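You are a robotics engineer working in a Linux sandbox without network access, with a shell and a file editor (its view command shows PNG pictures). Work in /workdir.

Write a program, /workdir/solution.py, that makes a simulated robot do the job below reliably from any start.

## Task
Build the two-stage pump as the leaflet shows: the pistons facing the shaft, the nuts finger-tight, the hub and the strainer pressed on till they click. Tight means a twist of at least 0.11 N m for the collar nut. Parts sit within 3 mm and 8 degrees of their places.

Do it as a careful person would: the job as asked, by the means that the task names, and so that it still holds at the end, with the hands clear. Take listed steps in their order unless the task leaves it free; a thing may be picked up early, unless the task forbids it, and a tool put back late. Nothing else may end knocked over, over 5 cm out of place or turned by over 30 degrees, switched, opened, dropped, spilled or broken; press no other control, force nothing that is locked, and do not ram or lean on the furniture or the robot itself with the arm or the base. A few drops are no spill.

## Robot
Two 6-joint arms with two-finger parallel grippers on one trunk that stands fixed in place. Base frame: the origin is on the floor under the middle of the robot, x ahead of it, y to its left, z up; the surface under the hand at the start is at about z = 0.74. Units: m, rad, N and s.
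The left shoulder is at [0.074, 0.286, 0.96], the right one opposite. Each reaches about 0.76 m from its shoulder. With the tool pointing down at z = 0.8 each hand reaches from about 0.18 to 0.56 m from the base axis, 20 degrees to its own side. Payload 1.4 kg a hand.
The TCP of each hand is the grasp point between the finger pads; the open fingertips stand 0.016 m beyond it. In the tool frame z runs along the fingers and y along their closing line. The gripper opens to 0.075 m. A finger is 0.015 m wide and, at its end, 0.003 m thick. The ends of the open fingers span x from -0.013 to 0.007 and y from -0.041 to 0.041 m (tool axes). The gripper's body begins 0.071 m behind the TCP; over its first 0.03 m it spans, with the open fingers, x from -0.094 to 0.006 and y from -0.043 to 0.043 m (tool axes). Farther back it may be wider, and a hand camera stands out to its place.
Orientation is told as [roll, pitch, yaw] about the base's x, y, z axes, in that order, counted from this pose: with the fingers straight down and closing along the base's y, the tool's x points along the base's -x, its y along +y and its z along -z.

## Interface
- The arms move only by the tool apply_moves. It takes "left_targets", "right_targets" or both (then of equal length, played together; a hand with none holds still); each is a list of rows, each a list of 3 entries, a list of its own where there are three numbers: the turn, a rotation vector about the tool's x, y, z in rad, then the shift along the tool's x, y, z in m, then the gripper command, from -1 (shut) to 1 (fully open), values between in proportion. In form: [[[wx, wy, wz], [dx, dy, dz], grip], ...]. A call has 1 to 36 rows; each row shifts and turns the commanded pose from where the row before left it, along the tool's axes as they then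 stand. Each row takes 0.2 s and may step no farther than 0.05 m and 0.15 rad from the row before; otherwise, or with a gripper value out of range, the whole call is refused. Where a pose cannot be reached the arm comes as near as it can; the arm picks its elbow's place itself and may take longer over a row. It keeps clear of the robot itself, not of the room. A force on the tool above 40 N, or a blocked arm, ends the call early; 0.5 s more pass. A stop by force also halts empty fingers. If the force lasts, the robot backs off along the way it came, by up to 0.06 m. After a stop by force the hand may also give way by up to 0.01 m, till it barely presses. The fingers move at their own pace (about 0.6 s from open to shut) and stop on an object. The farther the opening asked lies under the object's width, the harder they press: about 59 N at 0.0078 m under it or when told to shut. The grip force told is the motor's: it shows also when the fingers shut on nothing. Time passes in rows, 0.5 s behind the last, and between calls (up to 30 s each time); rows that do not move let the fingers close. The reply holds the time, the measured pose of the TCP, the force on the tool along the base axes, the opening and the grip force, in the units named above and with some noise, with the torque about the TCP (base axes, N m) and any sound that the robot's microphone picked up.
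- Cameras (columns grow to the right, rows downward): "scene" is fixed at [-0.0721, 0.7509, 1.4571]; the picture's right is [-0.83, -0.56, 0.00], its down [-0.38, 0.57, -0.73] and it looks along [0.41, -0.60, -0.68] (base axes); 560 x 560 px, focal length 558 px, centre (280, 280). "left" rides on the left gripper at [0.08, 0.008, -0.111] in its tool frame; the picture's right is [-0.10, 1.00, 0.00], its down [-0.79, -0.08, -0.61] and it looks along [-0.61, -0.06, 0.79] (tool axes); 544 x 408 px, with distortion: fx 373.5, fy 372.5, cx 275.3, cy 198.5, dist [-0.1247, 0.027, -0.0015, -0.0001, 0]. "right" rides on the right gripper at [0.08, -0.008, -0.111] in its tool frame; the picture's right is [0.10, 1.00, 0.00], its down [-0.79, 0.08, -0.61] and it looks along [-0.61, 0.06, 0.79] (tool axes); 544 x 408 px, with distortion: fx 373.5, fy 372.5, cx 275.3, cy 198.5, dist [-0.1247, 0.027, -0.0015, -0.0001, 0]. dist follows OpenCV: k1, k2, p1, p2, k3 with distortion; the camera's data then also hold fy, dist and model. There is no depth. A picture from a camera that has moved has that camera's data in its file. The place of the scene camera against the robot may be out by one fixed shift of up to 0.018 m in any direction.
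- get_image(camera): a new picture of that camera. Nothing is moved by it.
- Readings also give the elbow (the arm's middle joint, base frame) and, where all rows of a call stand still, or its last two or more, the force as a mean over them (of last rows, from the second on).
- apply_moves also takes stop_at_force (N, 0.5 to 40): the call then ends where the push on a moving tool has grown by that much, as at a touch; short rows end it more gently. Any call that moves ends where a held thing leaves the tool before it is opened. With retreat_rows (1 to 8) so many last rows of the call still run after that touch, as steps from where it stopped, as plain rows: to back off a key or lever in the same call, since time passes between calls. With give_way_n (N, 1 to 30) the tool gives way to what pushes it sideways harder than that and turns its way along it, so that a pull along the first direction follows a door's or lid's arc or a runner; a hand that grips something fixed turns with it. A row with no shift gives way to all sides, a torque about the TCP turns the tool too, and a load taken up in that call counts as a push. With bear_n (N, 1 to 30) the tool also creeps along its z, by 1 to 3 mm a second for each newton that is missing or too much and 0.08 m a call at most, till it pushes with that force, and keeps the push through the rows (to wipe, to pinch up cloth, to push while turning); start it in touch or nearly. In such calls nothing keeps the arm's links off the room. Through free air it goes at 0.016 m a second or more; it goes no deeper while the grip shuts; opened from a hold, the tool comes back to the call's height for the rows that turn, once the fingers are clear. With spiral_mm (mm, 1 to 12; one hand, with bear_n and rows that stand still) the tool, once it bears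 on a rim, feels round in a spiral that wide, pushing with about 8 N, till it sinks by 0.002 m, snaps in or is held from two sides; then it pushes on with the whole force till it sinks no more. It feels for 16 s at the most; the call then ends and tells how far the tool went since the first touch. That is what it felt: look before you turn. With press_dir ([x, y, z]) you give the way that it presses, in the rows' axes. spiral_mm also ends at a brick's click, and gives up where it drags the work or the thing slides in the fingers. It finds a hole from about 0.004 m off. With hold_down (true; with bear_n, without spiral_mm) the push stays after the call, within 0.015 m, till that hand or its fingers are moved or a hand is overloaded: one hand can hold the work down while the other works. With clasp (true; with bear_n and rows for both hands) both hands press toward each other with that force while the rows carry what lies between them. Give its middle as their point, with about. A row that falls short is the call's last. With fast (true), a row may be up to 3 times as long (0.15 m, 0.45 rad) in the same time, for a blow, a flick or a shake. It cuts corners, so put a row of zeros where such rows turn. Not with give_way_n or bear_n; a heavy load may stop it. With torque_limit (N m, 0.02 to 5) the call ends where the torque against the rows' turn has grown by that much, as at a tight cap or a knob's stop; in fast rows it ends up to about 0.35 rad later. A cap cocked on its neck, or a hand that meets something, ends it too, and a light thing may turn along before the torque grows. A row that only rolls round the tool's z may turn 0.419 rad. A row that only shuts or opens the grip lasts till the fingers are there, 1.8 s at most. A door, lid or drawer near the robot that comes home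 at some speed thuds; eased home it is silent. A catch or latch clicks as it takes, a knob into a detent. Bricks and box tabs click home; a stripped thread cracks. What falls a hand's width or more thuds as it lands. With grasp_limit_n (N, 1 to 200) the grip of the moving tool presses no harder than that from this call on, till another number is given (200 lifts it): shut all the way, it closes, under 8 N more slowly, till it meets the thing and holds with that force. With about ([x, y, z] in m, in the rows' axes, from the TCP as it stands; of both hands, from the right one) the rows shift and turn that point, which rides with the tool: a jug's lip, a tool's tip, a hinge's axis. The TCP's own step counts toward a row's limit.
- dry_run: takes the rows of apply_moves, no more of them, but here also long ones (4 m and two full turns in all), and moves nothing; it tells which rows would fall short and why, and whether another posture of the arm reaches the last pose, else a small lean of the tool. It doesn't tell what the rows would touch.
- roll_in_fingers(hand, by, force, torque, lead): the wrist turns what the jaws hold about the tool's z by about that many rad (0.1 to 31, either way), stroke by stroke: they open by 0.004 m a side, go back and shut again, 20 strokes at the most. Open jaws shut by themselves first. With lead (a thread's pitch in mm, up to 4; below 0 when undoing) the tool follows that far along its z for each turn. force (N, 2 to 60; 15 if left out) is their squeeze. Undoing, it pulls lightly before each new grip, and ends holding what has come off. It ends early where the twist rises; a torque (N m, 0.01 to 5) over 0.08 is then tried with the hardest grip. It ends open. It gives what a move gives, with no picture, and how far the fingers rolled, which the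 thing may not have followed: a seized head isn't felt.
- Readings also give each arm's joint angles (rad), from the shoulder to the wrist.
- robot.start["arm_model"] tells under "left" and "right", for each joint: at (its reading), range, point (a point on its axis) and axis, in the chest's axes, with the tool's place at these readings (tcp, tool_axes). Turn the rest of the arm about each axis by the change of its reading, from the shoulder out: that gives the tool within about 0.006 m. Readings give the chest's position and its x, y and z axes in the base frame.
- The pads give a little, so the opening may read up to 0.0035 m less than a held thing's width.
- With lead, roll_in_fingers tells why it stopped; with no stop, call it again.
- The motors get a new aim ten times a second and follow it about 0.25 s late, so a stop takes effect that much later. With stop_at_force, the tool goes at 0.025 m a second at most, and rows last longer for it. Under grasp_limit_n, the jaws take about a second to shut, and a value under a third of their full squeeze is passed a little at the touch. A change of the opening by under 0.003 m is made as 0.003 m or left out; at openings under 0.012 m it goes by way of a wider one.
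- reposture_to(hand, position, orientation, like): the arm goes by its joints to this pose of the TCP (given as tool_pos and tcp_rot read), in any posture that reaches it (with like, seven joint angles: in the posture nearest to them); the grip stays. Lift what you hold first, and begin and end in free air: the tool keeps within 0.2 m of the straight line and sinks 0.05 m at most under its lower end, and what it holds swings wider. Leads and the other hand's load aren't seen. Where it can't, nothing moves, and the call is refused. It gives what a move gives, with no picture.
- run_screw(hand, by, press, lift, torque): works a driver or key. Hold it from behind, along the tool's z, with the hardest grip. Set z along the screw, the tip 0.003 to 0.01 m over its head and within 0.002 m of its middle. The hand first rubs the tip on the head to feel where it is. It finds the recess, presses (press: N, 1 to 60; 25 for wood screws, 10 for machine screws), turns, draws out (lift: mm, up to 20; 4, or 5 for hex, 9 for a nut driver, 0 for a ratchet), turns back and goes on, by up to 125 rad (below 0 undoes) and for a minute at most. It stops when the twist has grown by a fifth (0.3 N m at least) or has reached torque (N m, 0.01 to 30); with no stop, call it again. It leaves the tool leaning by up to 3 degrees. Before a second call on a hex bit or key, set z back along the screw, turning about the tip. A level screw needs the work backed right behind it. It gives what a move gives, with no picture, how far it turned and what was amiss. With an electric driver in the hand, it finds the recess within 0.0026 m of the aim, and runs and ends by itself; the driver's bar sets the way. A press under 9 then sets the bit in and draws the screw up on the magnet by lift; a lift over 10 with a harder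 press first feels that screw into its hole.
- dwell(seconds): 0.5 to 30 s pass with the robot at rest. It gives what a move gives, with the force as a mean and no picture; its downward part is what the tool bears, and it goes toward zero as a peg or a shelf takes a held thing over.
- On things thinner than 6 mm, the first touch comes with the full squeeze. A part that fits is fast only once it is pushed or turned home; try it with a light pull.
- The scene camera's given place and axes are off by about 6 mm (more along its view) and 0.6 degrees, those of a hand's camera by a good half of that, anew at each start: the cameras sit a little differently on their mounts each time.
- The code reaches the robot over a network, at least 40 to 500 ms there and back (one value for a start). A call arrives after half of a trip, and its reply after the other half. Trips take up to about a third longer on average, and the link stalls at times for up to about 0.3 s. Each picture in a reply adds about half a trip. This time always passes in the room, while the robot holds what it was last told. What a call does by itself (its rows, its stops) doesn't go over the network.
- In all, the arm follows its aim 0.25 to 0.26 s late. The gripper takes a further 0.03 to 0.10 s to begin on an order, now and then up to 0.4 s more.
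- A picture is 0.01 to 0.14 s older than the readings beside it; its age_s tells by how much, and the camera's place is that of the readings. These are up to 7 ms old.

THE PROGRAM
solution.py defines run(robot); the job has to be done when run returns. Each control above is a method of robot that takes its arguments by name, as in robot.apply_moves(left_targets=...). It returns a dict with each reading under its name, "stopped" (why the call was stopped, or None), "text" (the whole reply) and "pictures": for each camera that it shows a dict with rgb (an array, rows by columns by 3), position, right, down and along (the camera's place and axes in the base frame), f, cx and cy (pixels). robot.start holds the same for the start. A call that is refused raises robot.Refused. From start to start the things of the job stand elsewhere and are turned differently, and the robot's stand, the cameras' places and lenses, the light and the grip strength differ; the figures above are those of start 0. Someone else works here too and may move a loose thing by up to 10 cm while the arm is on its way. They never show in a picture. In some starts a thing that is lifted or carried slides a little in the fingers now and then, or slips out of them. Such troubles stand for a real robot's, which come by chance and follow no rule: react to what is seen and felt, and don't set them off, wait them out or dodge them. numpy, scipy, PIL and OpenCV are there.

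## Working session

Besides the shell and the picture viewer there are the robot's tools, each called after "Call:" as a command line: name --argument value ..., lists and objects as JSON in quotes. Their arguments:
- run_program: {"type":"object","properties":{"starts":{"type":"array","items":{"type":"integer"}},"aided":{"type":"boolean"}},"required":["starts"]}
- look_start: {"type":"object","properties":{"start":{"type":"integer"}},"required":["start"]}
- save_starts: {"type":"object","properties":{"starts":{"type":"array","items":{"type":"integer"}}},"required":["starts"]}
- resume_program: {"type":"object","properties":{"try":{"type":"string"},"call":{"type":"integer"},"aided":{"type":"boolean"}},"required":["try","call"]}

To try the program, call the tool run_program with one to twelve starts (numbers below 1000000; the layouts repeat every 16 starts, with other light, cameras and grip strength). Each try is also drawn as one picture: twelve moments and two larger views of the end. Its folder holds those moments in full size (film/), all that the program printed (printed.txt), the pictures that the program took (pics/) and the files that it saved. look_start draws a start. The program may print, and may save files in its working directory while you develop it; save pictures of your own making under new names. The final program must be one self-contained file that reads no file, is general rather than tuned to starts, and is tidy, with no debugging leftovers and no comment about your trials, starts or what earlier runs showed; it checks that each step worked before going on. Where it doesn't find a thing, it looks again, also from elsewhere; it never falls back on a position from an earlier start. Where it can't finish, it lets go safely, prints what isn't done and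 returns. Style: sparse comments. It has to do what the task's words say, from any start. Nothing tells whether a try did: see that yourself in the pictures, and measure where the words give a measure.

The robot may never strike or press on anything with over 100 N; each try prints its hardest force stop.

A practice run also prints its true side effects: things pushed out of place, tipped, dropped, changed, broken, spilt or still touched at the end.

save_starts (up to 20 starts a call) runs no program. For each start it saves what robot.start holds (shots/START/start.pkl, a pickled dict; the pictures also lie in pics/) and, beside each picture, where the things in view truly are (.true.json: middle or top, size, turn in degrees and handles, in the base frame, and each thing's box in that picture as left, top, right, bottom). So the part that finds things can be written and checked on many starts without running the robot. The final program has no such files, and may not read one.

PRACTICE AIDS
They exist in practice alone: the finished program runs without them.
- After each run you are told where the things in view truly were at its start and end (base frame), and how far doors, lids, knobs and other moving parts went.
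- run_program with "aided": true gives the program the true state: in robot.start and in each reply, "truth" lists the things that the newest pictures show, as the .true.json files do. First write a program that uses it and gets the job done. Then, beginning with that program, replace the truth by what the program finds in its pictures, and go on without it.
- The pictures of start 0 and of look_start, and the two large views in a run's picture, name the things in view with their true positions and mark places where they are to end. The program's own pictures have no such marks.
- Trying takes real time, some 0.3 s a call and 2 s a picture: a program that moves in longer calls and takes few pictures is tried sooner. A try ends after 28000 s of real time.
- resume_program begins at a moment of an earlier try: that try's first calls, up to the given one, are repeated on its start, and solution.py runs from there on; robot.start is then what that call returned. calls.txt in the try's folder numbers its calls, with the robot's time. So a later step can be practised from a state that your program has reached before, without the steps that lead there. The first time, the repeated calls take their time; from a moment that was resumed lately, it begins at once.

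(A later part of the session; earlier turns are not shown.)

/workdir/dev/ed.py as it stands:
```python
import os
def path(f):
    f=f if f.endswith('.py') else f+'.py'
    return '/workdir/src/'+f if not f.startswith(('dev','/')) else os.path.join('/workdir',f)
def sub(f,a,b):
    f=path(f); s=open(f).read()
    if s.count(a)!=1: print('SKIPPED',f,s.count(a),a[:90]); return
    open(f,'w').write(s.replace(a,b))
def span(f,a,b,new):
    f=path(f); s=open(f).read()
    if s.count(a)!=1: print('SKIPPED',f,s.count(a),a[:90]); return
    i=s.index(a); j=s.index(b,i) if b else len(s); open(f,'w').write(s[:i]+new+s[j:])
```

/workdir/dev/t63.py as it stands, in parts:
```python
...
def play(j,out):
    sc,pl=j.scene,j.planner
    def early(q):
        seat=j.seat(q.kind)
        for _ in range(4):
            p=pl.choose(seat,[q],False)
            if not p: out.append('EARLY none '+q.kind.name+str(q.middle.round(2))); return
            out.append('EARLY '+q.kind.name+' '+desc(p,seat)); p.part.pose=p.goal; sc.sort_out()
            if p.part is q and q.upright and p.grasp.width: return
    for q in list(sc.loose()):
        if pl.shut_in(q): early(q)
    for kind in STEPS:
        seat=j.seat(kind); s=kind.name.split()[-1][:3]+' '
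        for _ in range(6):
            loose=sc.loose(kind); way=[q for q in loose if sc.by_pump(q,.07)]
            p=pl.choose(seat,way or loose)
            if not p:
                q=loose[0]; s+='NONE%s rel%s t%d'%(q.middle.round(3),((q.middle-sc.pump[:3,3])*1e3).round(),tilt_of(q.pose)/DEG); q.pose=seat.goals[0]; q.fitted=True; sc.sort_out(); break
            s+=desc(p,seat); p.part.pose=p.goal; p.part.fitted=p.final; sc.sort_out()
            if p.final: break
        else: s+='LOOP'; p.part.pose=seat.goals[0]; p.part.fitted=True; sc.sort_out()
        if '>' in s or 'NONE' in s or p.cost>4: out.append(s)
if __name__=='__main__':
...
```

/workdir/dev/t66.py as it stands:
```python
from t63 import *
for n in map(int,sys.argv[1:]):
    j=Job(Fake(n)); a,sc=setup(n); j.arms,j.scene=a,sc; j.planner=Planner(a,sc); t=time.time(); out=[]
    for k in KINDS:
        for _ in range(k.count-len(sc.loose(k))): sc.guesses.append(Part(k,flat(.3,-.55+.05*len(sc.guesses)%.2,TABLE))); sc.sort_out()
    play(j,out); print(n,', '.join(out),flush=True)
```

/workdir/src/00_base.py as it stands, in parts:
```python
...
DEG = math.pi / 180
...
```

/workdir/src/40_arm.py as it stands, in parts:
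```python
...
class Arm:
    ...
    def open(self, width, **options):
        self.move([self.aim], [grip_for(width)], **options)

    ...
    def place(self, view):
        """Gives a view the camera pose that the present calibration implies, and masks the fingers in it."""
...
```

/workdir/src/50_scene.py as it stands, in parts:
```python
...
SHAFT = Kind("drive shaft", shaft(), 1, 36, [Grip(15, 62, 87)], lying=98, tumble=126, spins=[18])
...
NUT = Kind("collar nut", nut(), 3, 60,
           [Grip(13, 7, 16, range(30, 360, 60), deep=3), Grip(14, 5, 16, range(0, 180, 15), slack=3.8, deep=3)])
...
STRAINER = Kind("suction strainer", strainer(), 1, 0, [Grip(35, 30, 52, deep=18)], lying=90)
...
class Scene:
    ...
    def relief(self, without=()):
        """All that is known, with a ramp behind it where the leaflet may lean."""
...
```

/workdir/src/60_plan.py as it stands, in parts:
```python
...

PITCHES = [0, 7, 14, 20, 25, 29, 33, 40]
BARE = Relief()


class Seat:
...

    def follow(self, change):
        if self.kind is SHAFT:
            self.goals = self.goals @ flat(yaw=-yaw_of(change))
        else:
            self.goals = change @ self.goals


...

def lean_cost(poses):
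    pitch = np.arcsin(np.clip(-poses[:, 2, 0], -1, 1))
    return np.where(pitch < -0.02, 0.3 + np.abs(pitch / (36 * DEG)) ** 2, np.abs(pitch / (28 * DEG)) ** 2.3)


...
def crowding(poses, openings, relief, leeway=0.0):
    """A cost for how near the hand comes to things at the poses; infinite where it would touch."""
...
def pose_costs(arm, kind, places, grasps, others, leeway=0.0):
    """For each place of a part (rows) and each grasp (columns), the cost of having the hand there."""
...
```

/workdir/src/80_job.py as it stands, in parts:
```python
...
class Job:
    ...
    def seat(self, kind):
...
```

```bash
cd /workdir && cat > dev/t72.py <<'E'
import glob,re,collections
rows=[]
for f in sorted(glob.glob('/workdir/runs/0[34]*/log.txt')):
    if int(f.split('/')[-2][:3])<34: continue
    cur=None
    for l in open(f):
        m=re.match(r' *\d+ ([a-z ]+?) (left|right) ([\d.]+) (True|False) tool \[(\S+) (\S+)\]',l)
        if m: last=(m[1],float(m[5]),m[4],m[2]); cur=None
        if '  closed' in l and last[2]=='True': cur=dict(run=f.split('/')[-2],kind=last[0],pitch=last[1],spiral=0,tug=0,trouble=0,align=0,slip=0); rows.append(cur); lasttug=False
        if cur:
            cur['spiral']+='  spiral' in l; cur['align']+='  align' in l
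            if '  tug' in l and not lasttug: cur['tug']+=1
            lasttug='  tug' in l
            if 'TROUBLE' in l: cur['slip' if 'slipped' in l else 'trouble']+=1
            if 'STATE' in l: cur=None
g=collections.defaultdict(list)
for r in rows:
    b='neg' if r['pitch']<-5 else '0-15' if r['pitch']<16 else '16-27' if r['pitch']<27 else '27+'
    g[r['kind'],b].append(r)
for k in sorted(g):
    v=g[k]; print(k,len(v),'spirals %.2f'%(sum(r['spiral'] for r in v)/len(v)),'retug',sum(r['tug']>1 for r in v),'trouble',sum(r['trouble']>0 for r in v),'slip',sum(r['slip'] for r in v),'aligns %.1f'%(sum(r['align'] for r in v)/len(v)))
E
python dev/t72.py
```

```text
('bearing carrier', '0-15') 27 spirals 0.00 retug 0 trouble 0 slip 0 aligns 3.0
('bearing carrier', '16-27') 15 spirals 0.00 retug 0 trouble 0 slip 1 aligns 3.1
('bearing carrier', '27+') 8 spirals 0.00 retug 0 trouble 0 slip 0 aligns 3.4
('bronze spacer', '0-15') 19 spirals 0.05 retug 0 trouble 0 slip 0 aligns 2.7
('bronze spacer', '16-27') 23 spirals 0.09 retug 0 trouble 0 slip 0 aligns 3.3
('bronze spacer', '27+') 5 spirals 0.00 retug 0 trouble 0 slip 0 aligns 3.0
('collar nut', '0-15') 78 spirals 0.00 retug 2 trouble 4 slip 2 aligns 2.9
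('collar nut', '16-27') 51 spirals 0.00 retug 1 trouble 2 slip 0 aligns 2.8
('collar nut', '27+') 22 spirals 0.00 retug 2 trouble 6 slip 0 aligns 3.7
('collar nut', 'neg') 6 spirals 1.50 retug 4 trouble 3 slip 0 aligns 7.2
('coupling hub', '0-15') 15 spirals 0.00 retug 0 trouble 0 slip 0 aligns 2.5
('coupling hub', '16-27') 27 spirals 0.04 retug 0 trouble 0 slip 1 aligns 3.0
('coupling hub', '27+') 6 spirals 0.00 retug 0 trouble 0 slip 0 aligns 3.0
('drive shaft', '0-15') 37 spirals 0.03 retug 0 trouble 0 slip 3 aligns 3.0
('drive shaft', '16-27') 10 spirals 0.00 retug 0 trouble 0 slip 0 aligns 3.8
('drive shaft', '27+') 7 spirals 0.57 retug 0 trouble 1 slip 0 aligns 4.7
('drive shaft', 'neg') 1 spirals 0.00 retug 0 trouble 0 slip 0 aligns 3.0
('drive spider', '0-15') 32 spirals 0.16 retug 0 trouble 0 slip 0 aligns 1.6
('drive spider', '16-27') 24 spirals 0.29 retug 0 trouble 2 slip 0 aligns 2.5
('drive spider', '27+') 5 spirals 0.60 retug 0 trouble 1 slip 0 aligns 2.6
('drive spider', 'neg') 2 spirals 0.00 retug 0 trouble 0 slip 0 aligns 0.0
('eccentric bearing', '0-15') 21 spirals 0.00 retug 0 trouble 0 slip 0 aligns 2.9
('eccentric bearing', '16-27') 25 spirals 0.08 retug 0 trouble 0 slip 0 aligns 3.5
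('eccentric bearing', '27+') 3 spirals 0.00 retug 0 trouble 0 slip 0 aligns 3.3
('idler gear', '0-15') 34 spirals 0.03 retug 0 trouble 0 slip 0 aligns 3.0
('idler gear', '16-27') 12 spirals 0.00 retug 0 trouble 0 slip 0 aligns 3.3
('idler gear', '27+') 2 spirals 0.50 retug 0 trouble 0 slip 0 aligns 5.0
('idler gear', 'neg') 2 spirals 0.00 retug 0 trouble 0 slip 0 aligns 3.5
('piston element', '0-15') 121 spirals 0.20 retug 0 trouble 0 slip 6 aligns 3.1
('piston element', '16-27') 28 spirals 0.18 retug 0 trouble 0 slip 1 aligns 3.0
('piston element', '27+') 8 spirals 0.00 retug 0 trouble 4 slip 0 aligns 1.9
('piston element', 'neg') 4 spirals 0.00 retug 0 trouble 0 slip 0 aligns 1.0
('port plate', '0-15') 43 spirals 0.00 retug 0 trouble 0 slip 1 aligns 2.5
('port plate', '16-27') 9 spirals 0.00 retug 0 trouble 1 slip 0 aligns 3.2
('port plate', '27+') 3 spirals 0.00 retug 0 trouble 0 slip 0 aligns 3.3
('shaft bearing', '0-15') 33 spirals 0.15 retug 0 trouble 1 slip 0 aligns 2.6
('shaft bearing', '16-27') 17 spirals 0.00 retug 0 trouble 0 slip 0 aligns 2.6
('shaft bearing', '27+') 6 spirals 0.00 retug 0 trouble 0 slip 0 aligns 3.2
('suction strainer', '0-15') 45 spirals 0.16 retug 0 trouble 1 slip 1 aligns 3.2
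('suction strainer', '27+') 3 spirals 2.33 retug 0 trouble 0 slip 0 aligns 8.7
```

```bash
cd /workdir && cat >> dev/t72.py <<'E'
print()
for r in rows:
    if (r['trouble'] or r['tug']>1 or r['spiral']>1) : print(r)
E
python dev/t72.py | sed -n '/^$/,$p' | tr -d "{}'" | cut -c1-150; grep -h TROUBLE runs/04[0-3]*/log.txt | sed -E 's/^ *[0-9]+ //' | sort | uniq -c | sort -rn
```

```text
run: 034_start17, kind: collar nut, pitch: 19.6, spiral: 0, tug: 1, trouble: 1, align: 2, slip: 0
run: 034_start20, kind: piston element, pitch: 27.8, spiral: 0, tug: 0, trouble: 1, align: 0, slip: 0
run: 034_start26, kind: collar nut, pitch: 27.8, spiral: 0, tug: 1, trouble: 1, align: 2, slip: 0
run: 034_start26, kind: collar nut, pitch: 36.8, spiral: 0, tug: 1, trouble: 6, align: 3, slip: 0
run: 035_start35, kind: drive shaft, pitch: 27.8, spiral: 4, tug: 0, trouble: 1, align: 13, slip: 0
run: 035_start35, kind: suction strainer, pitch: 27.8, spiral: 4, tug: 0, trouble: 0, align: 12, slip: 0
run: 035_start42, kind: collar nut, pitch: 27.8, spiral: 0, tug: 1, trouble: 1, align: 5, slip: 0
run: 035_start42, kind: collar nut, pitch: 27.8, spiral: 0, tug: 1, trouble: 1, align: 4, slip: 0
run: 035_start42, kind: collar nut, pitch: 36.8, spiral: 0, tug: 1, trouble: 2, align: 3, slip: 0
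run: 035_start42, kind: shaft bearing, pitch: 13.9, spiral: 4, tug: 0, trouble: 1, align: 8, slip: 0
run: 038_start37, kind: collar nut, pitch: 0.0, spiral: 0, tug: 3, trouble: 1, align: 8, slip: 0
run: 038_start44, kind: drive spider, pitch: 24.2, spiral: 0, tug: 0, trouble: 1, align: 0, slip: 0
run: 038_start47, kind: port plate, pitch: 19.6, spiral: 0, tug: 0, trouble: 1, align: 1, slip: 0
run: 039_start34, kind: collar nut, pitch: -23.3, spiral: 4, tug: 3, trouble: 1, align: 12, slip: 0
run: 039_start36, kind: piston element, pitch: 27.8, spiral: 0, tug: 0, trouble: 1, align: 0, slip: 0
run: 039_start38, kind: collar nut, pitch: 31.2, spiral: 0, tug: 1, trouble: 8, align: 4, slip: 0
run: 039_start43, kind: suction strainer, pitch: 0.0, spiral: 2, tug: 0, trouble: 1, align: 6, slip: 0
run: 039_start45, kind: collar nut, pitch: 7.0, spiral: 0, tug: 1, trouble: 1, align: 2, slip: 0
run: 039_start48, kind: piston element, pitch: 7.0, spiral: 4, tug: 0, trouble: 0, align: 11, slip: 0
run: 039_start48, kind: collar nut, pitch: 13.9, spiral: 0, tug: 0, trouble: 1, align: 0, slip: 0
run: 039_start48, kind: collar nut, pitch: 13.9, spiral: 0, tug: 0, trouble: 1, align: 0, slip: 0
run: 039_start48, kind: collar nut, pitch: 36.8, spiral: 0, tug: 2, trouble: 0, align: 7, slip: 0
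run: 039_start51, kind: piston element, pitch: 7.0, spiral: 3, tug: 0, trouble: 0, align: 10, slip: 0
run: 042_start50, kind: collar nut, pitch: -23.3, spiral: 1, tug: 3, trouble: 1, align: 8, slip: 0
run: 042_start52, kind: piston element, pitch: 27.8, spiral: 0, tug: 0, trouble: 1, align: 0, slip: 0
run: 042_start55, kind: collar nut, pitch: 19.6, spiral: 0, tug: 1, trouble: 1, align: 2, slip: 0
run: 042_start57, kind: collar nut, pitch: -0.0, spiral: 0, tug: 2, trouble: 0, align: 6, slip: 0
run: 042_start61, kind: collar nut, pitch: 19.6, spiral: 0, tug: 2, trouble: 0, align: 5, slip: 0
run: 043_start64, kind: collar nut, pitch: 36.8, spiral: 0, tug: 3, trouble: 0, align: 7, slip: 0
run: 043_start66, kind: collar nut, pitch: -23.3, spiral: 3, tug: 3, trouble: 1, align: 11, slip: 0
run: 043_start66, kind: drive spider, pitch: 24.2, spiral: 1, tug: 0, trouble: 1, align: 2, slip: 0
run: 043_start67, kind: suction strainer, pitch: 27.8, spiral: 3, tug: 0, trouble: 0, align: 12, slip: 0
run: 043_start68, kind: piston element, pitch: 27.8, spiral: 0, tug: 0, trouble: 1, align: 0, slip: 0
run: 043_start69, kind: collar nut, pitch: -23.3, spiral: 1, tug: 2, trouble: 0, align: 5, slip: 0
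run: 043_start70, kind: drive spider, pitch: 31.2, spiral: 1, tug: 0, trouble: 1, align: 2, slip: 0
      5 TROUBLE the right arm can't reach there 
      5 TROUBLE the piston element has slipped out 
      2 TROUBLE the right arm didn't arrive 
      2 TROUBLE the nut doesn't take the thread 
      2 TROUBLE the left arm can't reach there 
      2 TROUBLE the collar nut has slipped out 
      1 TROUBLE the port plate has slipped out 
      1 TROUBLE the fingers meet something by the piston element 
      1 TROUBLE the fingers meet something by the eccentric bearing 
      1 TROUBLE the fingers meet something by the collar nut 
      1 TROUBLE the fingers have lost the nut 
      1 TROUBLE the drive shaft has slipped out 
      1 TROUBLE the bearing carrier has slipped out 
```

```bash
cd /workdir && grep -B12 -A14 "TROUBLE" runs/043_start68/log.txt | grep -v "  pump" | cut -c1-190 | head -60; n=$(grep -m1 TROUBLE runs/043_start68/log.txt | awk '{print $1}'); grep -A1 "^$((n-1)) \|^$n \|^$((n-2)) " runs/043_start68/mycalls.txt | cut -c1-420
```

```text
 239   align [0.6 -0.4 0.5 -4.2 1.7 1.5]
 241   press 3.31 [0.1 1.3 -3.3 -0.9 3.9 2.8] [-0.500 -0.300 -0.500] 
 242   press -1.22 [0.5 1.7 1.5 -2.5 2.9 2.7] [-2.0 3.3 2.8] 
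 243   home -1.5 [1.0 0.3 10.1] 
 248   fitted piston element 0.641 178 [-0.2 0.4 0.1 -9.2 -0.1 10.3] [-40.3 -23.7 52.9 -3.3 12.0 -2607.7]
 248 STATE 6 real 993 s sim 605
 248 piston element right 3.48 True tool [27.8 -0.0] [0.478 -0.370 0.753] 24
 251   seen piston element [-0.4 -3.5 -0.0 -0.0 -0.0 -4.7]
 253   part 0.667 0.63 207 [-1.3 0.5 3.9 -0.0 -0.0 -15.3]
 261   closed 23.8 24 0 [-0.2 -0.8 -0.3 1.4 2.6 4.4] [-1.400 0.200 -0.800]
 263   held 0.67 164 [-1.5 -0.0 -0.2 -1.1 -8.3 0.1] slid 0.689 wide 0.697 [-2.2 -0.1 0.3 -2.4 -15.1 -0.8]
 263 TROUBLE the right arm can't reach there 
 265   held 0.708 166 [-0.4 -0.0 0.3 -1.1 -3.6 -4.8] slid 0.709 wide 0.711 [-0.7 -0.1 0.4 -2.8 -5.2 -8.4]
 267   down 4.1
 270 piston element right 2.8 False tool [-0.000 -0.000] [0.440 -0.320 0.753] 24
 272   seen piston element [-0.3 -0.5 0.0 -0.0 -0.0 6.0]
 274   part 0.687 0.621 199 [-0.2 0.0 1.8 -0.0 -0.0 0.0]
 276   closed 23.8 24 0 [0.1 0.4 -1.1 2.4 -1.0 2.2] [-1.100 -0.400 1.100]
 278   held 0.598 145 [-0.3 0.0 0.5 -0.7 -5.8 -4.5] slid 0.601 wide 0.603 [-0.5 0.0 0.9 -1.8 -11.0 -6.3]
 280   held 0.621 145 [-0.1 -0.0 0.2 -0.8 -1.6 -1.0] slid 0.622 wide 0.623 [-0.2 -0.0 0.3 -2.4 -2.3 -2.0]
 282   down 1.01
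 285 piston element left 0.204 True tool [7.0 -0.0] [0.320 -0.101 0.753] 24
 288   seen piston element collar nut bronze spacer [0.5 0.8 0.0 -0.0 -0.0 6.6]
 290   part 0.673 0.663 221 [0.378 0.004 -0.300 -0.000 -0.000 -1.234]
 296   closed 23.8 24 0 [0.3 0.6 -0.3 -2.3 2.4 -2.8] [0.3 0.1 2.5]
 298   held 0.66 166 [-0.3 0.1 -0.3 0.1 -7.2 -4.1] slid 0.661 wide 0.667 [-0.3 0.1 -0.3 0.0 -11.8 -3.9]
261 apply_moves right rows 1 {} cpu 0.00 wall 0.89 sim 1.3 | [0.4696, -0.3776, 0.7702] [-1.4, 0.2, -0.8] [0.0, -0.01, 0.02] op 0.0238 |  
      lead [-0.9 1.8 -0.3 1.6 2.2 2.2]
262 apply_moves right rows 1 {} cpu 0.00 wall 0.97 sim 1.1 | [0.4679, -0.3776, 0.7796] [1.1, -0.5, -2.2] [0.0, -0.01, 0.0] op 0.0238 |  
      lead [0.8 1.7 2.4 -0.8 -3.1 3.7]
263 get_image  rows 0 {'camera': 'right'} cpu 0.00 wall 1.03 sim 0.0 | None None None op None |  
264 apply_moves right rows 18 {} cpu 0.49 wall 4.20 sim 5.6 | [0.4331, -0.328, 0.7808] [-1.0, 0.3, -0.3] [0.02, 0.02, 0.02] op 0.0238 |  
```

```bash
cd /workdir && grep -n "leeway" src/*.py | cut -c1-170
```

```text
src/60_plan.py:9:    may leave it `short` mm above the goal, and the fingers may be held up by `leeway` mm. The goals move with the
src/60_plan.py:12:    def __init__(self, kind, goals, mouth, short=2.5, leeway=0, anchor=None):
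src/60_plan.py:14:        self.mouth, self.short, self.leeway = mouth * MM, short * MM, leeway * MM
src/60_plan.py:111:def crowding(poses, openings, relief, leeway=0.0):
src/60_plan.py:113:    cost = np.where(relief.rise(poses, BODY_SKIN, 6) < leeway - 4 * MM, 0.0, np.inf)
src/60_plan.py:119:            cost[able[relief.rise(fingers[able], skin, margin) > leeway]] += price
src/60_plan.py:129:def pose_costs(arm, kind, places, grasps, others, leeway=0.0):
src/60_plan.py:139:    cost[able] += crowding(poses[able], np.tile([grasp.opening for grasp in grasps], len(places))[able], others, leeway)
src/60_plan.py:164:    def move(self, part, goals, extra=0.0, leeway=0.0, most=200, rough=False):
src/60_plan.py:172:                cost = pose_costs(arm, part.kind, goals, grasps, others, leeway) + picks + np.reshape(extra, (-1, 1))
src/60_plan.py:177:    def place(self, arm, goals, extra=0.0, leeway=0.0):
src/60_plan.py:182:        cost = pose_costs(arm, part.kind, goals, [grasp], self.scene.relief([part]), leeway)[:, 0] + extra
src/60_plan.py:204:            seating = pose_costs(arm, kind, seat.goals, grasps, others, seat.leeway).min(0)
src/60_plan.py:274:        best = cheapest(self.move(part, seat.goals, leeway=seat.leeway) for part in parts if direct and part.upright)
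src/75_handle.py:250:            direct = plan.final and self.planner.place(arm, seat.goals, leeway=seat.leeway)
```

```bash
cd /workdir && cat > /tmp/e.py <<'E'
from ed import *
sub('60_plan','''PITCHES = [0, 7, 14, 20, 25, 29, 33, 40]
''','''PITCHES = [0, 7, 14, 20, 25, 29, 33, 40]
STEEPEST = {SHAFT: 27, STRAINER: 27, NUT: 35}
''')
sub('60_plan','''    def follow(self, change):''','''    def awkward(self, poses):
        """A cost for leaning the hand so far that the part won't readily go in."""
        pitch = pitch_of(poses) / DEG
        return 3.5 * ((pitch < -15) | (pitch > STEEPEST.get(self.kind, 90)))

    def follow(self, change):''')
sub('60_plan','''def lean_cost(poses):
    pitch = np.arcsin(np.clip(-poses[:, 2, 0], -1, 1))
''','''def pitch_of(poses):
    return np.arcsin(np.clip(-poses[:, 2, 0], -1, 1))


def lean_cost(poses):
    pitch = pitch_of(poses)
''')
sub('60_plan','def pose_costs(arm, kind, places, grasps, others, leeway=0.0):','def pose_costs(arm, kind, places, grasps, others, seat=None):')
sub('60_plan','''    cost[able] += crowding(poses[able], np.tile([grasp.opening for grasp in grasps], len(places))[able], others, leeway)
''','''    openings = np.tile([grasp.opening for grasp in grasps], len(places))[able]
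    cost[able] += crowding(poses[able], openings, others, seat.leeway if seat else 0.0)
    cost[able] += seat.awkward(poses[able]) if seat else 0.0
''')
sub('60_plan','extra=0.0, leeway=0.0, most=200','extra=0.0, seat=None, most=200')
sub('60_plan','grasps, others, leeway) + picks','grasps, others, seat) + picks')
sub('60_plan','def place(self, arm, goals, extra=0.0, leeway=0.0):','def place(self, arm, goals, extra=0.0, seat=None):')
sub('60_plan','self.scene.relief([part]), leeway)[:, 0]','self.scene.relief([part]), seat)[:, 0]')
sub('60_plan','grasps, others, seat.leeway).min(0)','grasps, others, seat).min(0)')
sub('60_plan','leeway=seat.leeway) for part','seat=seat) for part')
sub('75_handle','leeway=seat.leeway)','seat=seat)')
E
cd dev; PYTHONPATH=. python /tmp/e.py; cd ..; ./mk dbg; cd dev; sed -i 's/p.cost>4: out/p.cost>2.5: out/' t63.py; (python t66.py $(seq 0 7) > /tmp/r1.txt & python t66.py $(seq 8 15) > /tmp/r2.txt; wait); cat /tmp/r1.txt /tmp/r2.txt | tee /tmp/real_new2.txt | cut -c1-330
```

```text
2950 lines
0 ele 3.1l0, nut 7.0r0/27>0.4l7, spi 8.8l38w6>1.5l14
1 ele 3.0l-12
2 ele 3.6r33, nut 2.9r25, spi 2.5r29
3 EARLY piston element 6.7r-26/-7w39>, gea 4.2l29
4 ele 2.9r25, str 4.8r0/20>0.1l7
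5 ele 2.4r0>0.2r0, ele 3.5r-12>0.5r14
6 ele 3.8r0>1.6l25, ele 3.1r0>0.7l14, nut 3.7r33, str 9.1l40>0.1l7, spi 3.4r33
7 EARLY collar nut 9.2r24/-20w14>, sha 3.1r25, pla 3.2l29, car 2.9l29, spi 9.3l38w6>2.1r20
8 EARLY eccentric bearing 7.1l-12/-33D[-37. 139.]w0>, EARLY eccentric bearing 3.9l25>, EARLY collar nut 9.8l26w14>, car 6.2l0/-33D[-125.  -72.]w0>0.4l14, nut 2.6r0>0.5l7, bea 3.4r20>0.4l14, spa 3.1r0>0.7l14, spi 5.5l40
9 ele 2.4r0>0.1l0, nut 6.1r26w14>0.4l7, str 9.4r39/10>0.1l7
10 sha 6.3l33>0.9l14, ele 3.0r0>0.8l14, nut 3.2r33, nut 3.3r33, nut 8.3r0/27w14>0.7l14, hub 2.7r29, spi 3.3r29
11 sha 9.6r40>0.3r7, spi 5.6r-24>1.5r14
12 gea 7.7r-12/-27>0.4r14, sha 18.4l4~90>8.9r34>0.9r20, bea 4.6r14w13>0.9r20, ele 4.1r29, ele 3.6r0>1.2l14
13 ele 3.1l-12, spa 4.3r33
14 ele 3.4r29
15 gea 4.7l40, sha 18.9r4~98>9.3l34>0.4r14, ele 3.1r0>0.9r14, nut 6.3r-14w14>0.8r14
```

Call:
run_program --starts '[75,76,77,79,80,81,82,83,84,86,88,90]'

```text
start 75: the program ran to its end; ended at 1266 s after 752 calls; force stops 0; side effects: none; picture: runs/047_start75/film.png
truly, at the start (base frame, m): drive shaft middle [0.446, -0.183, 0.753], turned 176.0 degrees; idler gear middle [0.295, -0.152, 0.761], turned -137.0 degrees; port plate middle [0.27, 0.396, 0.749], turned 84.0 degrees; eccentric bearing middle [0.524, -0.015, 0.747], turned -92.0 degrees; piston element middle [0.297, 0.05, 0.753], turned -142.0 degrees; piston element middle [0.299, -0.432, 0.753], turned 24.0 degrees; piston element middle [0.481, -0.372, 0.753], turned 36.0 degrees; bearing carrier middle [0.424, 0.43, 0.749], turned -124.0 degrees; shaft bearing middle [0.53, -0.186, 0.745], turned -10.0 degrees; bronze spacer middle [0.271, -0.015, 0.745], turned -78.0 degrees; drive spider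 middle [0.198, -0.274, 0.745], turned 15.0 degrees; collar nut middle [0.259, -0.221, 0.748], turned -166.0 degrees; collar nut middle [0.455, -0.28, 0.748], turned 173.0 degrees; collar nut middle [0.61, -0.231, 0.748], turned 69.0 degrees; coupling hub middle [0.394, -0.292, 0.752], turned 76.0 degrees; suction strainer middle [0.214, 0.078, 0.766], turned 4.0 degrees
truly, at the end (base frame, m): drive shaft middle [0.4, 0.0, 0.811], turned -121.0 degrees; idler gear middle [0.4, -0.03, 0.781], turned -77.0 degrees; port plate middle [0.401, 0.0, 0.793], turned -90.0 degrees; eccentric bearing middle [0.4, -0.001, 0.809], turned -91.0 degrees; piston element middle [0.364, -0.021, 0.805], turned -149.0 degrees; piston element middle [0.437, -0.021, 0.805], turned -30.0 degrees; bearing carrier middle [0.411, -0.005, 0.828], turned 150.0 degrees; shaft bearing middle [0.401, 0.0, 0.832], turned 23.0 degrees; bronze spacer middle [0.401, 0.0, 0.842], turned 155.0 degrees; drive spider middle [0.4, 0.001, 0.868], turned 0.0 degrees; collar nut middle [0.359, -0.024, 0.834], turned 126.0 degrees; collar nut middle [0.441, -0.024, 0.834], turned 53.0 degrees; collar nut middle [0.4, 0.047, 0.834], turned -29.0 degrees; coupling hub middle [0.4, 0.0, 0.861], turned 119.0 degrees; suction strainer middle [0.312, 0.0, 0.799], turned 51.0 degrees; gear board middle [0.39, 0.19, 0.75], turned -90.0 degrees
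The pump is built.

start 76: the program ran to its end; ended at 1543 s after 918 calls; force stops 0; side effects: none; picture: runs/047_start76/film.png
truly, at the start (base frame, m): drive shaft middle [0.486, 0.17, 0.771], turned -178.0 degrees; idler gear middle [0.654, -0.015, 0.761], turned -80.0 degrees; port plate middle [0.348, 0.415, 0.749], turned -23.0 degrees; eccentric bearing middle [0.394, -0.054, 0.747], turned 55.0 degrees; piston element middle [0.287, -0.397, 0.753], turned 85.0 degrees; piston element middle [0.302, -0.274, 0.753], turned -80.0 degrees; piston element middle [0.512, -0.24, 0.753], turned -139.0 degrees; bearing carrier middle [0.53, 0.399, 0.749], turned -177.0 degrees; shaft bearing middle [0.579, -0.204, 0.745], turned -141.0 degrees; bronze spacer middle [0.517, -0.302, 0.745], turned -131.0 degrees; drive spider middle [0.617, -0.351, 0.745], turned 123.0 degrees; collar nut middle [0.285, -0.057, 0.748], turned 138.0 degrees; collar nut middle [0.363, -0.283, 0.748], turned 98.0 degrees; collar nut middle [0.318, -0.135, 0.748], turned 137.0 degrees; coupling hub middle [0.458, -0.443, 0.752], turned 50.0 degrees; suction strainer middle [0.501, 0.279, 0.766], turned -10.0 degrees
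truly, at the end (base frame, m): drive shaft middle [0.5, 0.0, 0.811], turned 66.0 degrees; idler gear middle [0.5, -0.03, 0.781], turned -48.0 degrees; port plate middle [0.5, 0.0, 0.793], turned -91.0 degrees; eccentric bearing middle [0.501, 0.001, 0.809], turned 34.0 degrees; piston element middle [0.5, 0.042, 0.805], turned 90.0 degrees; piston element middle [0.536, -0.021, 0.805], turned -29.0 degrees; piston element middle [0.463, -0.02, 0.805], turned -149.0 degrees; bearing carrier middle [0.51, -0.006, 0.828], turned 149.0 degrees; shaft bearing middle [0.5, 0.0, 0.832], turned -99.0 degrees; bronze spacer middle [0.5, 0.0, 0.842], turned -115.0 degrees; collar nut middle [0.459, -0.024, 0.834], turned -4.0 degrees; collar nut middle [0.5, 0.047, 0.834], turned 81.0 degrees; coupling hub middle [0.5, 0.0, 0.861], turned 113.0 degrees; suction strainer middle [0.412, 0.0, 0.799], turned -44.0 degrees
Trying again: the piston element has slipped out.
Trying again: the piston element has slipped out.
Trying again: the shaft bearing has slipped out.
Trying again: the coupling hub has slipped out.
The pump is built.

start 77: the program ran to its end; ended at 1317 s after 771 calls; force stops 0; side effects: none; picture: runs/047_start77/film.png
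truly, at the start (base frame, m): drive shaft middle [0.267, 0.073, 0.79], turned 112.0 degrees; idler gear middle [0.528, 0.068, 0.771], turned 133.0 degrees; port plate middle [0.306, 0.505, 0.749], turned -30.0 degrees; eccentric bearing middle [0.4, -0.282, 0.747], turned 95.0 degrees; piston element middle [0.346, -0.103, 0.753], turned 3.0 degrees; piston element middle [0.243, -0.084, 0.753], turned -86.0 degrees; piston element middle [0.306, -0.342, 0.753], turned 159.0 degrees; bearing carrier middle [0.566, 0.382, 0.749], turned -139.0 degrees; shaft bearing middle [0.427, -0.174, 0.745], turned 92.0 degrees; bronze spacer middle [0.665, -0.138, 0.745], turned 12.0 degrees; drive spider middle [0.354, -0.218, 0.745], turned -168.0 degrees; collar nut middle [0.326, -0.024, 0.748], turned -146.0 degrees; collar nut middle [0.29, -0.069, 0.748], turned -178.0 degrees; collar nut middle [0.479, -0.219, 0.748], turned -15.0 degrees; coupling hub middle [0.51, -0.142, 0.752], turned 56.0 degrees; suction strainer middle [0.452, -0.059, 0.766], turned -60.0 degrees
truly, at the end (base frame, m): drive shaft middle [0.45, 0.05, 0.811], turned 138.0 degrees; port plate middle [0.45, 0.05, 0.793], turned -90.0 degrees; eccentric bearing middle [0.449, 0.051, 0.809], turned 117.0 degrees; piston element middle [0.45, 0.092, 0.805], turned 90.0 degrees; piston element middle [0.414, 0.029, 0.805], turned -150.0 degrees; bearing carrier middle [0.46, 0.045, 0.828], turned 150.0 degrees; collar nut middle [0.491, 0.026, 0.834], turned 141.0 degrees; collar nut middle [0.45, 0.097, 0.834], turned 54.0 degrees; collar nut middle [0.409, 0.026, 0.834], turned -109.0 degrees; suction strainer middle [0.362, 0.05, 0.799], turned 20.0 degrees; gear board middle [0.44, 0.24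, 0.75], turned -90.0 degrees
The pump is built.

start 79: the program ran to its end; ended at 1213 s after 770 calls; force stops 0; side effects: none; picture: runs/047_start79/film.png
truly, at the start (base frame, m): drive shaft middle [0.422, -0.229, 0.753], turned -22.0 degrees; idler gear middle [0.634, 0.028, 0.761], turned -23.0 degrees; port plate middle [0.331, 0.332, 0.749], turned 59.0 degrees; eccentric bearing middle [0.387, -0.48, 0.747], turned -78.0 degrees; piston element middle [0.392, -0.324, 0.753], turned 169.0 degrees; piston element middle [0.505, -0.295, 0.753], turned 113.0 degrees; piston element middle [0.44, -0.377, 0.753], turned 146.0 degrees; bearing carrier middle [0.498, 0.297, 0.749], turned 123.0 degrees; shaft bearing middle [0.587, -0.173, 0.745], turned 146.0 degrees; bronze spacer middle [0.612, -0.298, 0.745], turned -60.0 degrees; drive spider middle [0.337, -0.156, 0.745], turned 94.0 degrees; collar nut middle [0.285, -0.086, 0.748], turned 145.0 degrees; collar nut middle [0.303, -0.29, 0.748], turned -83.0 degrees; collar nut middle [0.548, -0.081, 0.748], turned -25.0 degrees; coupling hub middle [0.484, -0.209, 0.752], turned -34.0 degrees; suction strainer middle [0.388, 0.008, 0.776], turned 109.0 degrees
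truly, at the end (base frame, m): drive shaft middle [0.45, -0.05, 0.811], turned 125.0 degrees; port plate middle [0.45, -0.05, 0.793], turned -90.0 degrees; eccentric bearing middle [0.449, -0.048, 0.809], turned -30.0 degrees; piston element middle [0.413, -0.071, 0.805], turned -149.0 degrees; piston element middle [0.45, -0.008, 0.805], turned 90.0 degrees; bearing carrier middle [0.44, -0.056, 0.828], turned 30.0 degrees; shaft bearing middle [0.449, -0.05, 0.832], turned 168.0 degrees; bronze spacer middle [0.45, -0.05, 0.842], turned -54.0 degrees; drive spider middle [0.45, -0.05, 0.868], turned 95.0 degrees; coupling hub middle [0.45, -0.05, 0.861], turned -25.0 degrees; suction strainer middle [0.362, -0.05, 0.799], turned 87.0 degrees
Trying again: the piston element has slipped out.
The pump is built.

start 80: the program ran to its end; ended at 1497 s after 740 calls; force stops 0; side effects: none; picture: runs/047_start80/film.png
truly, at the start (base frame, m): drive shaft middle [0.294, 0.129, 0.79], turned 65.0 degrees; idler gear middle [0.321, 0.374, 0.761], turned 130.0 degrees; port plate middle [0.28, 0.492, 0.749], turned -88.0 degrees; eccentric bearing middle [0.313, -0.054, 0.747], turned 33.0 degrees; piston element middle [0.382, 0.215, 0.753], turned 21.0 degrees; piston element middle [0.342, -0.166, 0.753], turned -36.0 degrees; piston element middle [0.601, -0.124, 0.753], turned 172.0 degrees; bearing carrier middle [0.457, 0.439, 0.749], turned 111.0 degrees; shaft bearing middle [0.471, -0.149, 0.745], turned -145.0 degrees; bronze spacer middle [0.408, -0.377, 0.745], turned 14.0 degrees; drive spider middle [0.625, 0.061, 0.745], turned 163.0 degrees; collar nut middle [0.482, -0.05, 0.748], turned 54.0 degrees; collar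 nut middle [0.408, -0.242, 0.748], turned 174.0 degrees; collar nut middle [0.653, -0.078, 0.748], turned 11.0 degrees; coupling hub middle [0.276, 0.036, 0.752], turned 98.0 degrees; suction strainer middle [0.254, 0.24, 0.766], turned -84.0 degrees
truly, at the end (base frame, m): port plate middle [0.45, 0.1, 0.793], turned -91.0 degrees; piston element middle [0.45, 0.142, 0.805], turned 90.0 degrees; piston element middle [0.414, 0.08, 0.805], turned -149.0 degrees; bearing carrier middle [0.44, 0.095, 0.828], turned 30.0 degrees; shaft bearing middle [0.45, 0.1, 0.832], turned -122.0 degrees; drive spider middle [0.45, 0.1, 0.868], turned 180.0 degrees; collar nut middle [0.491, 0.076, 0.834], turned -64.0 degrees; collar nut middle [0.409, 0.076, 0.834], turned 98.0 degrees; collar nut middle [0.45, 0.147, 0.834], turned -47.0 degrees; coupling hub middle [0.45, 0.1, 0.861], turned 119.0 degrees; suction strainer middle [0.362, 0.1, 0.799], turned 178.0 degrees; gear board middle [0.44, 0.29, 0.75], turned -90.0 degrees
The pump is built.

start 81: the program ran to its end; ended at 1242 s after 686 calls; force stops 0; side effects: none; picture: runs/047_start81/film.png
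truly, at the start (base frame, m): drive shaft middle [0.481, 0.058, 0.8], turned 165.0 degrees; idler gear middle [0.359, 0.12, 0.771], turned -23.0 degrees; port plate middle [0.251, 0.393, 0.749], turned 65.0 degrees; eccentric bearing middle [0.513, -0.123, 0.747], turned -61.0 degrees; piston element middle [0.211, 0.192, 0.753], turned 47.0 degrees; piston element middle [0.436, -0.154, 0.753], turned 28.0 degrees; piston element middle [0.397, -0.313, 0.753], turned -128.0 degrees; bearing carrier middle [0.48, 0.397, 0.749], turned 33.0 degrees; shaft bearing middle [0.238, -0.216, 0.745], turned -124.0 degrees; bronze spacer middle [0.341, -0.243, 0.745], turned -125.0 degrees; drive spider middle [0.532, -0.228, 0.745], turned -144.0 degrees; collar nut middle [0.466, -0.296, 0.748], turned -27.0 degrees; collar nut middle [0.258, 0.124, 0.748], turned -143.0 degrees; collar nut middle [0.387, -0.091, 0.748], turned 0.0 degrees; coupling hub middle [0.546, 0.01, 0.752], turned 136.0 degrees; suction strainer middle [0.559, 0.173, 0.766], turned -85.0 degrees
truly, at the end (base frame, m): port plate middle [0.4, 0.05, 0.793], turned -90.0 degrees; eccentric bearing middle [0.399, 0.051, 0.809], turned -54.0 degrees; piston element middle [0.364, 0.029, 0.805], turned -150.0 degrees; piston element middle [0.4, 0.092, 0.805], turned 91.0 degrees; bearing carrier middle [0.39, 0.044, 0.828], turned 30.0 degrees; shaft bearing middle [0.4, 0.05, 0.832], turned -147.0 degrees; drive spider middle [0.401, 0.05, 0.868], turned -92.0 degrees; collar nut middle [0.4, 0.097, 0.834], turned -79.0 degrees; collar nut middle [0.359, 0.026, 0.834], turned 161.0 degrees; coupling hub middle [0.4, 0.05, 0.861], turned 149.0 degrees; suction strainer middle [0.312, 0.05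, 0.799], turned -117.0 degrees; gear board middle [0.39, 0.24, 0.75], turned -90.0 degrees
The pump is built.

start 82: the program ran to its end; ended at 1321 s after 752 calls; force stops 0; side effects: none; picture: runs/047_start82/film.png
truly, at the start (base frame, m): drive shaft middle [0.605, 0.165, 0.79], turned 75.0 degrees; idler gear middle [0.276, -0.01, 0.761], turned 53.0 degrees; port plate middle [0.354, 0.367, 0.749], turned -74.0 degrees; eccentric bearing middle [0.384, -0.078, 0.747], turned 81.0 degrees; piston element middle [0.28, 0.193, 0.753], turned -62.0 degrees; piston element middle [0.418, -0.39, 0.753], turned -43.0 degrees; piston element middle [0.353, -0.173, 0.753], turned -76.0 degrees; bearing carrier middle [0.567, 0.423, 0.749], turned 84.0 degrees; shaft bearing middle [0.579, -0.057, 0.745], turned -5.0 degrees; bronze spacer middle [0.492, -0.139, 0.745], turned 177.0 degrees; drive spider middle [0.505, -0.227, 0.745], turned -55.0 degrees; collar nut middle [0.468, -0.343, 0.748], turned 170.0 degrees; collar nut middle [0.251, -0.275, 0.748], turned -115.0 degrees; collar nut middle [0.346, -0.021, 0.748], turned 88.0 degrees; coupling hub middle [0.353, -0.268, 0.752], turned -20.0 degrees; suction strainer middle [0.245, 0.302, 0.766], turned -105.0 degrees
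truly, at the end (base frame, m): drive shaft middle [0.45, 0.05, 0.811], turned 41.0 degrees; port plate middle [0.449, 0.05, 0.793], turned -90.0 degrees; piston element middle [0.486, 0.029, 0.805], turned -31.0 degrees; piston element middle [0.45, 0.092, 0.805], turned 90.0 degrees; piston element middle [0.413, 0.029, 0.805], turned -150.0 degrees; bearing carrier middle [0.439, 0.044, 0.828], turned 30.0 degrees; shaft bearing middle [0.45, 0.05, 0.832], turned 5.0 degrees; drive spider middle [0.45, 0.05, 0.868], turned 14.0 degrees; collar nut middle [0.409, 0.027, 0.834], turned 71.0 degrees; collar nut middle [0.45, 0.097, 0.834], turned 84.0 degrees; collar nut middle [0.491, 0.027, 0.834], turned -42.0 degrees; coupling hub middle [0.45, 0.05, 0.861], turned 13.0 degrees; suction strainer middle [0.362, 0.05, 0.799], turned 151.0 degrees; gear board middle [0.44, 0.24, 0.75], turned -90.0 degrees
Trying again: the port plate has slipped out.
Trying again: the piston element has slipped out.
The pump is built.

start 83: the program ran to its end; ended at 1473 s after 783 calls; force stops 0; side effects: none; picture: runs/047_start83/film.png
truly, at the start (base frame, m): drive shaft middle [0.639, 0.323, 0.79], turned 78.0 degrees; idler gear middle [0.186, -0.061, 0.761], turned -23.0 degrees; port plate middle [0.373, 0.344, 0.749], turned -51.0 degrees; eccentric bearing middle [0.382, -0.162, 0.747], turned 130.0 degrees; piston element middle [0.37, -0.463, 0.753], turned -179.0 degrees; piston element middle [0.305, -0.138, 0.753], turned 104.0 degrees; piston element middle [0.2, 0.045, 0.753], turned 90.0 degrees; bearing carrier middle [0.22, 0.134, 0.749], turned 0.0 degrees; shaft bearing middle [0.374, 0.117, 0.745], turned -73.0 degrees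; bronze spacer middle [0.46, -0.268, 0.745], turned -102.0 degrees; drive spider middle [0.465, -0.364, 0.745], turned 89.0 degrees; collar nut middle [0.288, -0.217, 0.748], turned -60.0 degrees; collar nut middle [0.572, -0.147, 0.748], turned 90.0 degrees; collar nut middle [0.231, -0.129, 0.748], turned -88.0 degrees; coupling hub middle [0.522, -0.062, 0.752], turned 102.0 degrees; suction strainer middle [0.636, 0.2, 0.766], turned 101.0 degrees
truly, at the end (base frame, m): port plate middle [0.4, 0.0, 0.793], turned -90.0 degrees; piston element middle [0.364, -0.022, 0.805], turned -150.0 degrees; piston element middle [0.4, 0.042, 0.805], turned 90.0 degrees; bearing carrier middle [0.401, 0.011, 0.828], turned -90.0 degrees; shaft bearing middle [0.4, 0.0, 0.832], turned 5.0 degrees; drive spider middle [0.401, 0.0, 0.868], turned 172.0 degrees; collar nut middle [0.441, -0.024, 0.834], turned 175.0 degrees; collar nut middle [0.4, 0.047, 0.834], turned 18.0 degrees; collar nut middle [0.359, -0.024, 0.834], turned -133.0 degrees; coupling hub middle [0.4, 0.0, 0.861], turned 113.0 degrees; suction strainer middle [0.312, 0.0, 0.799], turned 78.0 degrees; gear board middle [0.39, 0.19, 0.75], turned -90.0 degrees
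Trying again: the piston element isn't seen in the hand.
The pump is built.

start 84: the program ran to its end; ended at 2422 s after 1399 calls; force stops 0; side effects: none; picture: runs/047_start84/film.png
truly, at the start (base frame, m): drive shaft middle [0.263, 0.17, 0.79], turned -129.0 degrees; idler gear middle [0.542, 0.162, 0.761], turned -150.0 degrees; port plate middle [0.313, 0.368, 0.749], turned -11.0 degrees; eccentric bearing middle [0.6, 0.171, 0.747], turned 160.0 degrees; piston element middle [0.276, 0.097, 0.753], turned -139.0 degrees; piston element middle [0.469, -0.377, 0.753], turned -71.0 degrees; piston element middle [0.307, -0.133, 0.753], turned 56.0 degrees; bearing carrier middle [0.642, 0.323, 0.749], turned -14.0 degrees; shaft bearing middle [0.301, -0.006, 0.745], turned 162.0 degrees; bronze spacer middle [0.407, -0.068, 0.745], turned -94.0 degrees; drive spider middle [0.611, -0.329, 0.745], turned 125.0 degrees; collar nut middle [0.236, -0.232, 0.748], turned -69.0 degrees; collar nut middle [0.366, -0.264, 0.748], turned 158.0 degrees; collar nut middle [0.315, -0.195, 0.748], turned 119.0 degrees; coupling hub middle [0.493, -0.143, 0.752], turned -124.0 degrees; suction strainer middle [0.528, 0.004, 0.776], turned 23.0 degrees
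truly, at the end (base frame, m): idler gear middle [0.45, 0.02, 0.781], turned 119.0 degrees; port plate middle [0.45, 0.049, 0.793], turned -90.0 degrees; piston element middle [0.486, 0.029, 0.805], turned -32.0 degrees; piston element middle [0.45, 0.092, 0.805], turned 88.0 degrees; piston element middle [0.413, 0.028, 0.805], turned -150.0 degrees; bearing carrier middle [0.45, 0.062, 0.828], turned -90.0 degrees; shaft bearing middle [0.45, 0.05, 0.832], turned -179.0 degrees; drive spider middle [0.45, 0.049, 0.868], turned -167.0 degrees; collar nut middle [0.45, 0.097, 0.834], turned 145.0 degrees; collar nut middle [0.409, 0.026, 0.834], turned 71.0 degrees; collar nut middle [0.491, 0.026, 0.834], turned 74.0 degrees; coupling hub middle [0.45, 0.05, 0.861], turned -107.0 degrees; suction strainer middle [0.362, 0.05, 0.799], turned 132.0 degrees; gear board middle [0.44, 0.24, 0.75], turned -90.0 degrees
Trying again: the fingers meet something by the idler gear.
Trying again: the right arm can't reach there.
Trying again: the collar nut doesn't go into its place.
Trying again: the left arm can't reach there.
Trying again: the shaft bearing isn't home.
Trying again: the shaft bearing isn't home.
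Trying again: the shaft bearing isn't home.
Trying again: the shaft bearing isn't home.
Trying again: the shaft bearing isn't home.
Trying again: the shaft bearing isn't home.
The pump is built.

start 86: the program ran to its end; ended at 1389 s after 813 calls; force stops 0; side effects: none; picture: runs/047_start86/film.png
truly, at the start (base frame, m): drive shaft middle [0.445, -0.104, 0.79], turned -171.0 degrees; idler gear middle [0.351, 0.124, 0.761], turned 144.0 degrees; port plate middle [0.407, 0.436, 0.749], turned -66.0 degrees; eccentric bearing middle [0.381, -0.136, 0.747], turned -120.0 degrees; piston element middle [0.522, -0.378, 0.753], turned 106.0 degrees; piston element middle [0.392, -0.341, 0.753], turned -8.0 degrees; piston element middle [0.336, 0.057, 0.753], turned 95.0 degrees; bearing carrier middle [0.63, 0.375, 0.749], turned 121.0 degrees; shaft bearing middle [0.331, -0.347, 0.745], turned 127.0 degrees; bronze spacer middle [0.399, -0.211, 0.745], turned 86.0 degrees; drive spider middle [0.618, -0.056, 0.745], turned -152.0 degrees; collar nut middle [0.335, -0.025, 0.748], turned 128.0 degrees; collar nut middle [0.537, -0.206, 0.748], turned 30.0 degrees; collar nut middle [0.554, -0.098, 0.748], turned 122.0 degrees; coupling hub middle [0.291, -0.203, 0.752], turned -48.0 degrees; suction strainer middle [0.453, 0.171, 0.758], turned 53.0 degrees
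truly, at the end (base frame, m): idler gear middle [0.5, 0.02, 0.781], turned 161.0 degrees; port plate middle [0.5, 0.05, 0.793], turned -90.0 degrees; piston element middle [0.5, 0.092, 0.805], turned 90.0 degrees; piston element middle [0.536, 0.029, 0.805], turned -31.0 degrees; piston element middle [0.463, 0.029, 0.805], turned -150.0 degrees; bearing carrier middle [0.49, 0.043, 0.828], turned 30.0 degrees; shaft bearing middle [0.5, 0.05, 0.832], turned -166.0 degrees; bronze spacer middle [0.5, 0.05, 0.842], turned 101.0 degrees; drive spider middle [0.5, 0.049, 0.868], turned -120.0 degrees; collar nut middle [0.541, 0.026, 0.834], turned 11.0 degrees; collar nut middle [0.459, 0.026, 0.834], turned -20.0 degrees; collar nut middle [0.5, 0.097, 0.834], turned 10.0 degrees; coupling hub middle [0.5, 0.05, 0.861], turned 0.0 degrees; suction strainer middle [0.412, 0.05, 0.799], turned 98.0 degrees; gear board middle [0.49, 0.24, 0.75], turned -90.0 degrees
The pump is built.

start 88: the program ran to its end; ended at 1576 s after 926 calls; force stops 0; side effects: none; picture: runs/047_start88/film.png
truly, at the start (base frame, m): drive shaft middle [0.299, 0.342, 0.79], turned 82.0 degrees; idler gear middle [0.335, 0.005, 0.761], turned 126.0 degrees; port plate middle [0.371, 0.496, 0.749], turned 53.0 degrees; eccentric bearing middle [0.668, 0.086, 0.747], turned -82.0 degrees; piston element middle [0.319, 0.107, 0.753], turned 131.0 degrees; piston element middle [0.416, -0.014, 0.753], turned -86.0 degrees; piston element middle [0.295, -0.174, 0.753], turned 133.0 degrees; bearing carrier middle [0.668, 0.552, 0.749], turned 107.0 degrees; shaft bearing middle [0.572, -0.113, 0.745], turned 106.0 degrees; bronze spacer middle [0.572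, -0.271, 0.745], turned 43.0 degrees; drive spider middle [0.594, -0.033, 0.745], turned 179.0 degrees; collar nut middle [0.445, -0.253, 0.748], turned 79.0 degrees; collar nut middle [0.528, 0.0, 0.748], turned -89.0 degrees; collar nut middle [0.599, 0.076, 0.748], turned -170.0 degrees; coupling hub middle [0.437, -0.165, 0.752], turned -76.0 degrees; suction strainer middle [0.44, 0.084, 0.776], turned 109.0 degrees
truly, at the end (base frame, m): idler gear middle [0.5, 0.12, 0.781], turned 126.0 degrees; port plate middle [0.5, 0.15, 0.793], turned -90.0 degrees; piston element middle [0.463, 0.129, 0.805], turned -150.0 degrees; piston element middle [0.536, 0.129, 0.805], turned -30.0 degrees; piston element middle [0.5, 0.192, 0.805], turned 89.0 degrees; bearing carrier middle [0.49, 0.144, 0.828], turned 30.0 degrees; shaft bearing middle [0.5, 0.15, 0.832], turned 151.0 degrees; bronze spacer middle [0.5, 0.15, 0.842], turned 168.0 degrees; drive spider middle [0.501, 0.15, 0.868], turned -41.0 degrees; collar nut middle [0.459, 0.126, 0.834], turned 23.0 degrees; collar nut middle [0.541, 0.126, 0.834], turned 146.0 degrees; collar nut middle [0.5, 0.197, 0.834], turned 12.0 degrees; coupling hub middle [0.5, 0.15, 0.861], turned -41.0 degrees; suction strainer middle [0.412, 0.15, 0.799], turned -157.0 degrees; gear board middle [0.49, 0.34, 0.75], turned -90.0 degrees
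The pump is built.

start 90: the program ran to its end; ended at 815 s after 423 calls; force stops 0; side effects: none; picture: runs/047_start90/film.png
truly, at the start (base frame, m): drive shaft middle [0.631, 0.097, 0.79], turned -40.0 degrees; idler gear middle [0.477, 0.145, 0.771], turned -172.0 degrees; port plate middle [0.364, 0.5, 0.749], turned -141.0 degrees; eccentric bearing middle [0.481, -0.111, 0.747], turned 178.0 degrees; piston element middle [0.431, -0.191, 0.753], turned 67.0 degrees; piston element middle [0.324, -0.004, 0.753], turned -73.0 degrees; piston element middle [0.315, -0.263, 0.753], turned 85.0 degrees; bearing carrier middle [0.342, 0.123, 0.749], turned -177.0 degrees; shaft bearing middle [0.308, -0.165, 0.745], turned -176.0 degrees; bronze spacer middle [0.538, -0.344, 0.745], turned 44.0 degrees; drive spider middle [0.571, -0.243, 0.745], turned 46.0 degrees; collar nut middle [0.645, -0.157, 0.748], turned 23.0 degrees; collar nut middle [0.637, -0.003, 0.748], turned -157.0 degrees; collar nut middle [0.525, -0.185, 0.748], turned 151.0 degrees; coupling hub middle [0.607, -0.076, 0.752], turned -52.0 degrees; suction strainer middle [0.501, 0.442, 0.766], turned -132.0 degrees
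truly, at the end (base frame, m): drive shaft middle [0.5, 0.05, 0.811], turned -51.0 degrees; idler gear middle [0.5, 0.02, 0.781], turned 179.0 degrees; port plate middle [0.501, 0.05, 0.793], turned -90.0 degrees; eccentric bearing middle [0.502, 0.048, 0.809], turned 180.0 degrees; piston element middle [0.384, -0.004, 0.752], turned 81.0 degrees; piston element middle [0.537, 0.029, 0.805], turned -31.0 degrees; piston element middle [0.464, 0.029, 0.805], turned -150.0 degrees; bearing carrier middle [0.342, 0.123, 0.749], turned -177.0 degrees; shaft bearing middle [0.308, -0.165, 0.745], turned -176.0 degrees; bronze spacer middle [0.538, -0.344, 0.745], turned 44.0 degrees; drive spider middle [0.571, -0.243, 0.745], turned 46.0 degrees; collar nut middle [0.645, -0.157, 0.748], turned 23.0 degrees; collar nut middle [0.637, -0.003, 0.748], turned -157.0 degrees; collar nut middle [0.525, -0.185, 0.748], turned 151.0 degrees; coupling hub middle [0.607, -0.076, 0.752], turned -52.0 degrees; suction strainer middle [0.501, 0.442, 0.766], turned -132.0 degrees
Trying again: the right arm can't reach there.
Trying again: the piston element has slipped out.
Trying again: no way is found to take the piston element.
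Trying again: no way is found to take the piston element.
Trying again: no way is found to take the piston element.
Trying again: no way is found to take the piston element.
Trying again: no way is found to take the piston element.
Trying again: no way is found to take the piston element.
Trying again: no way is found to take the piston element.
Stopped: no way is found to take the piston element. Not done: piston element, bearing carrier, collar nut, collar nut, collar nut, shaft bearing, bronze spacer, coupling hub, suction strainer, drive spider.
```

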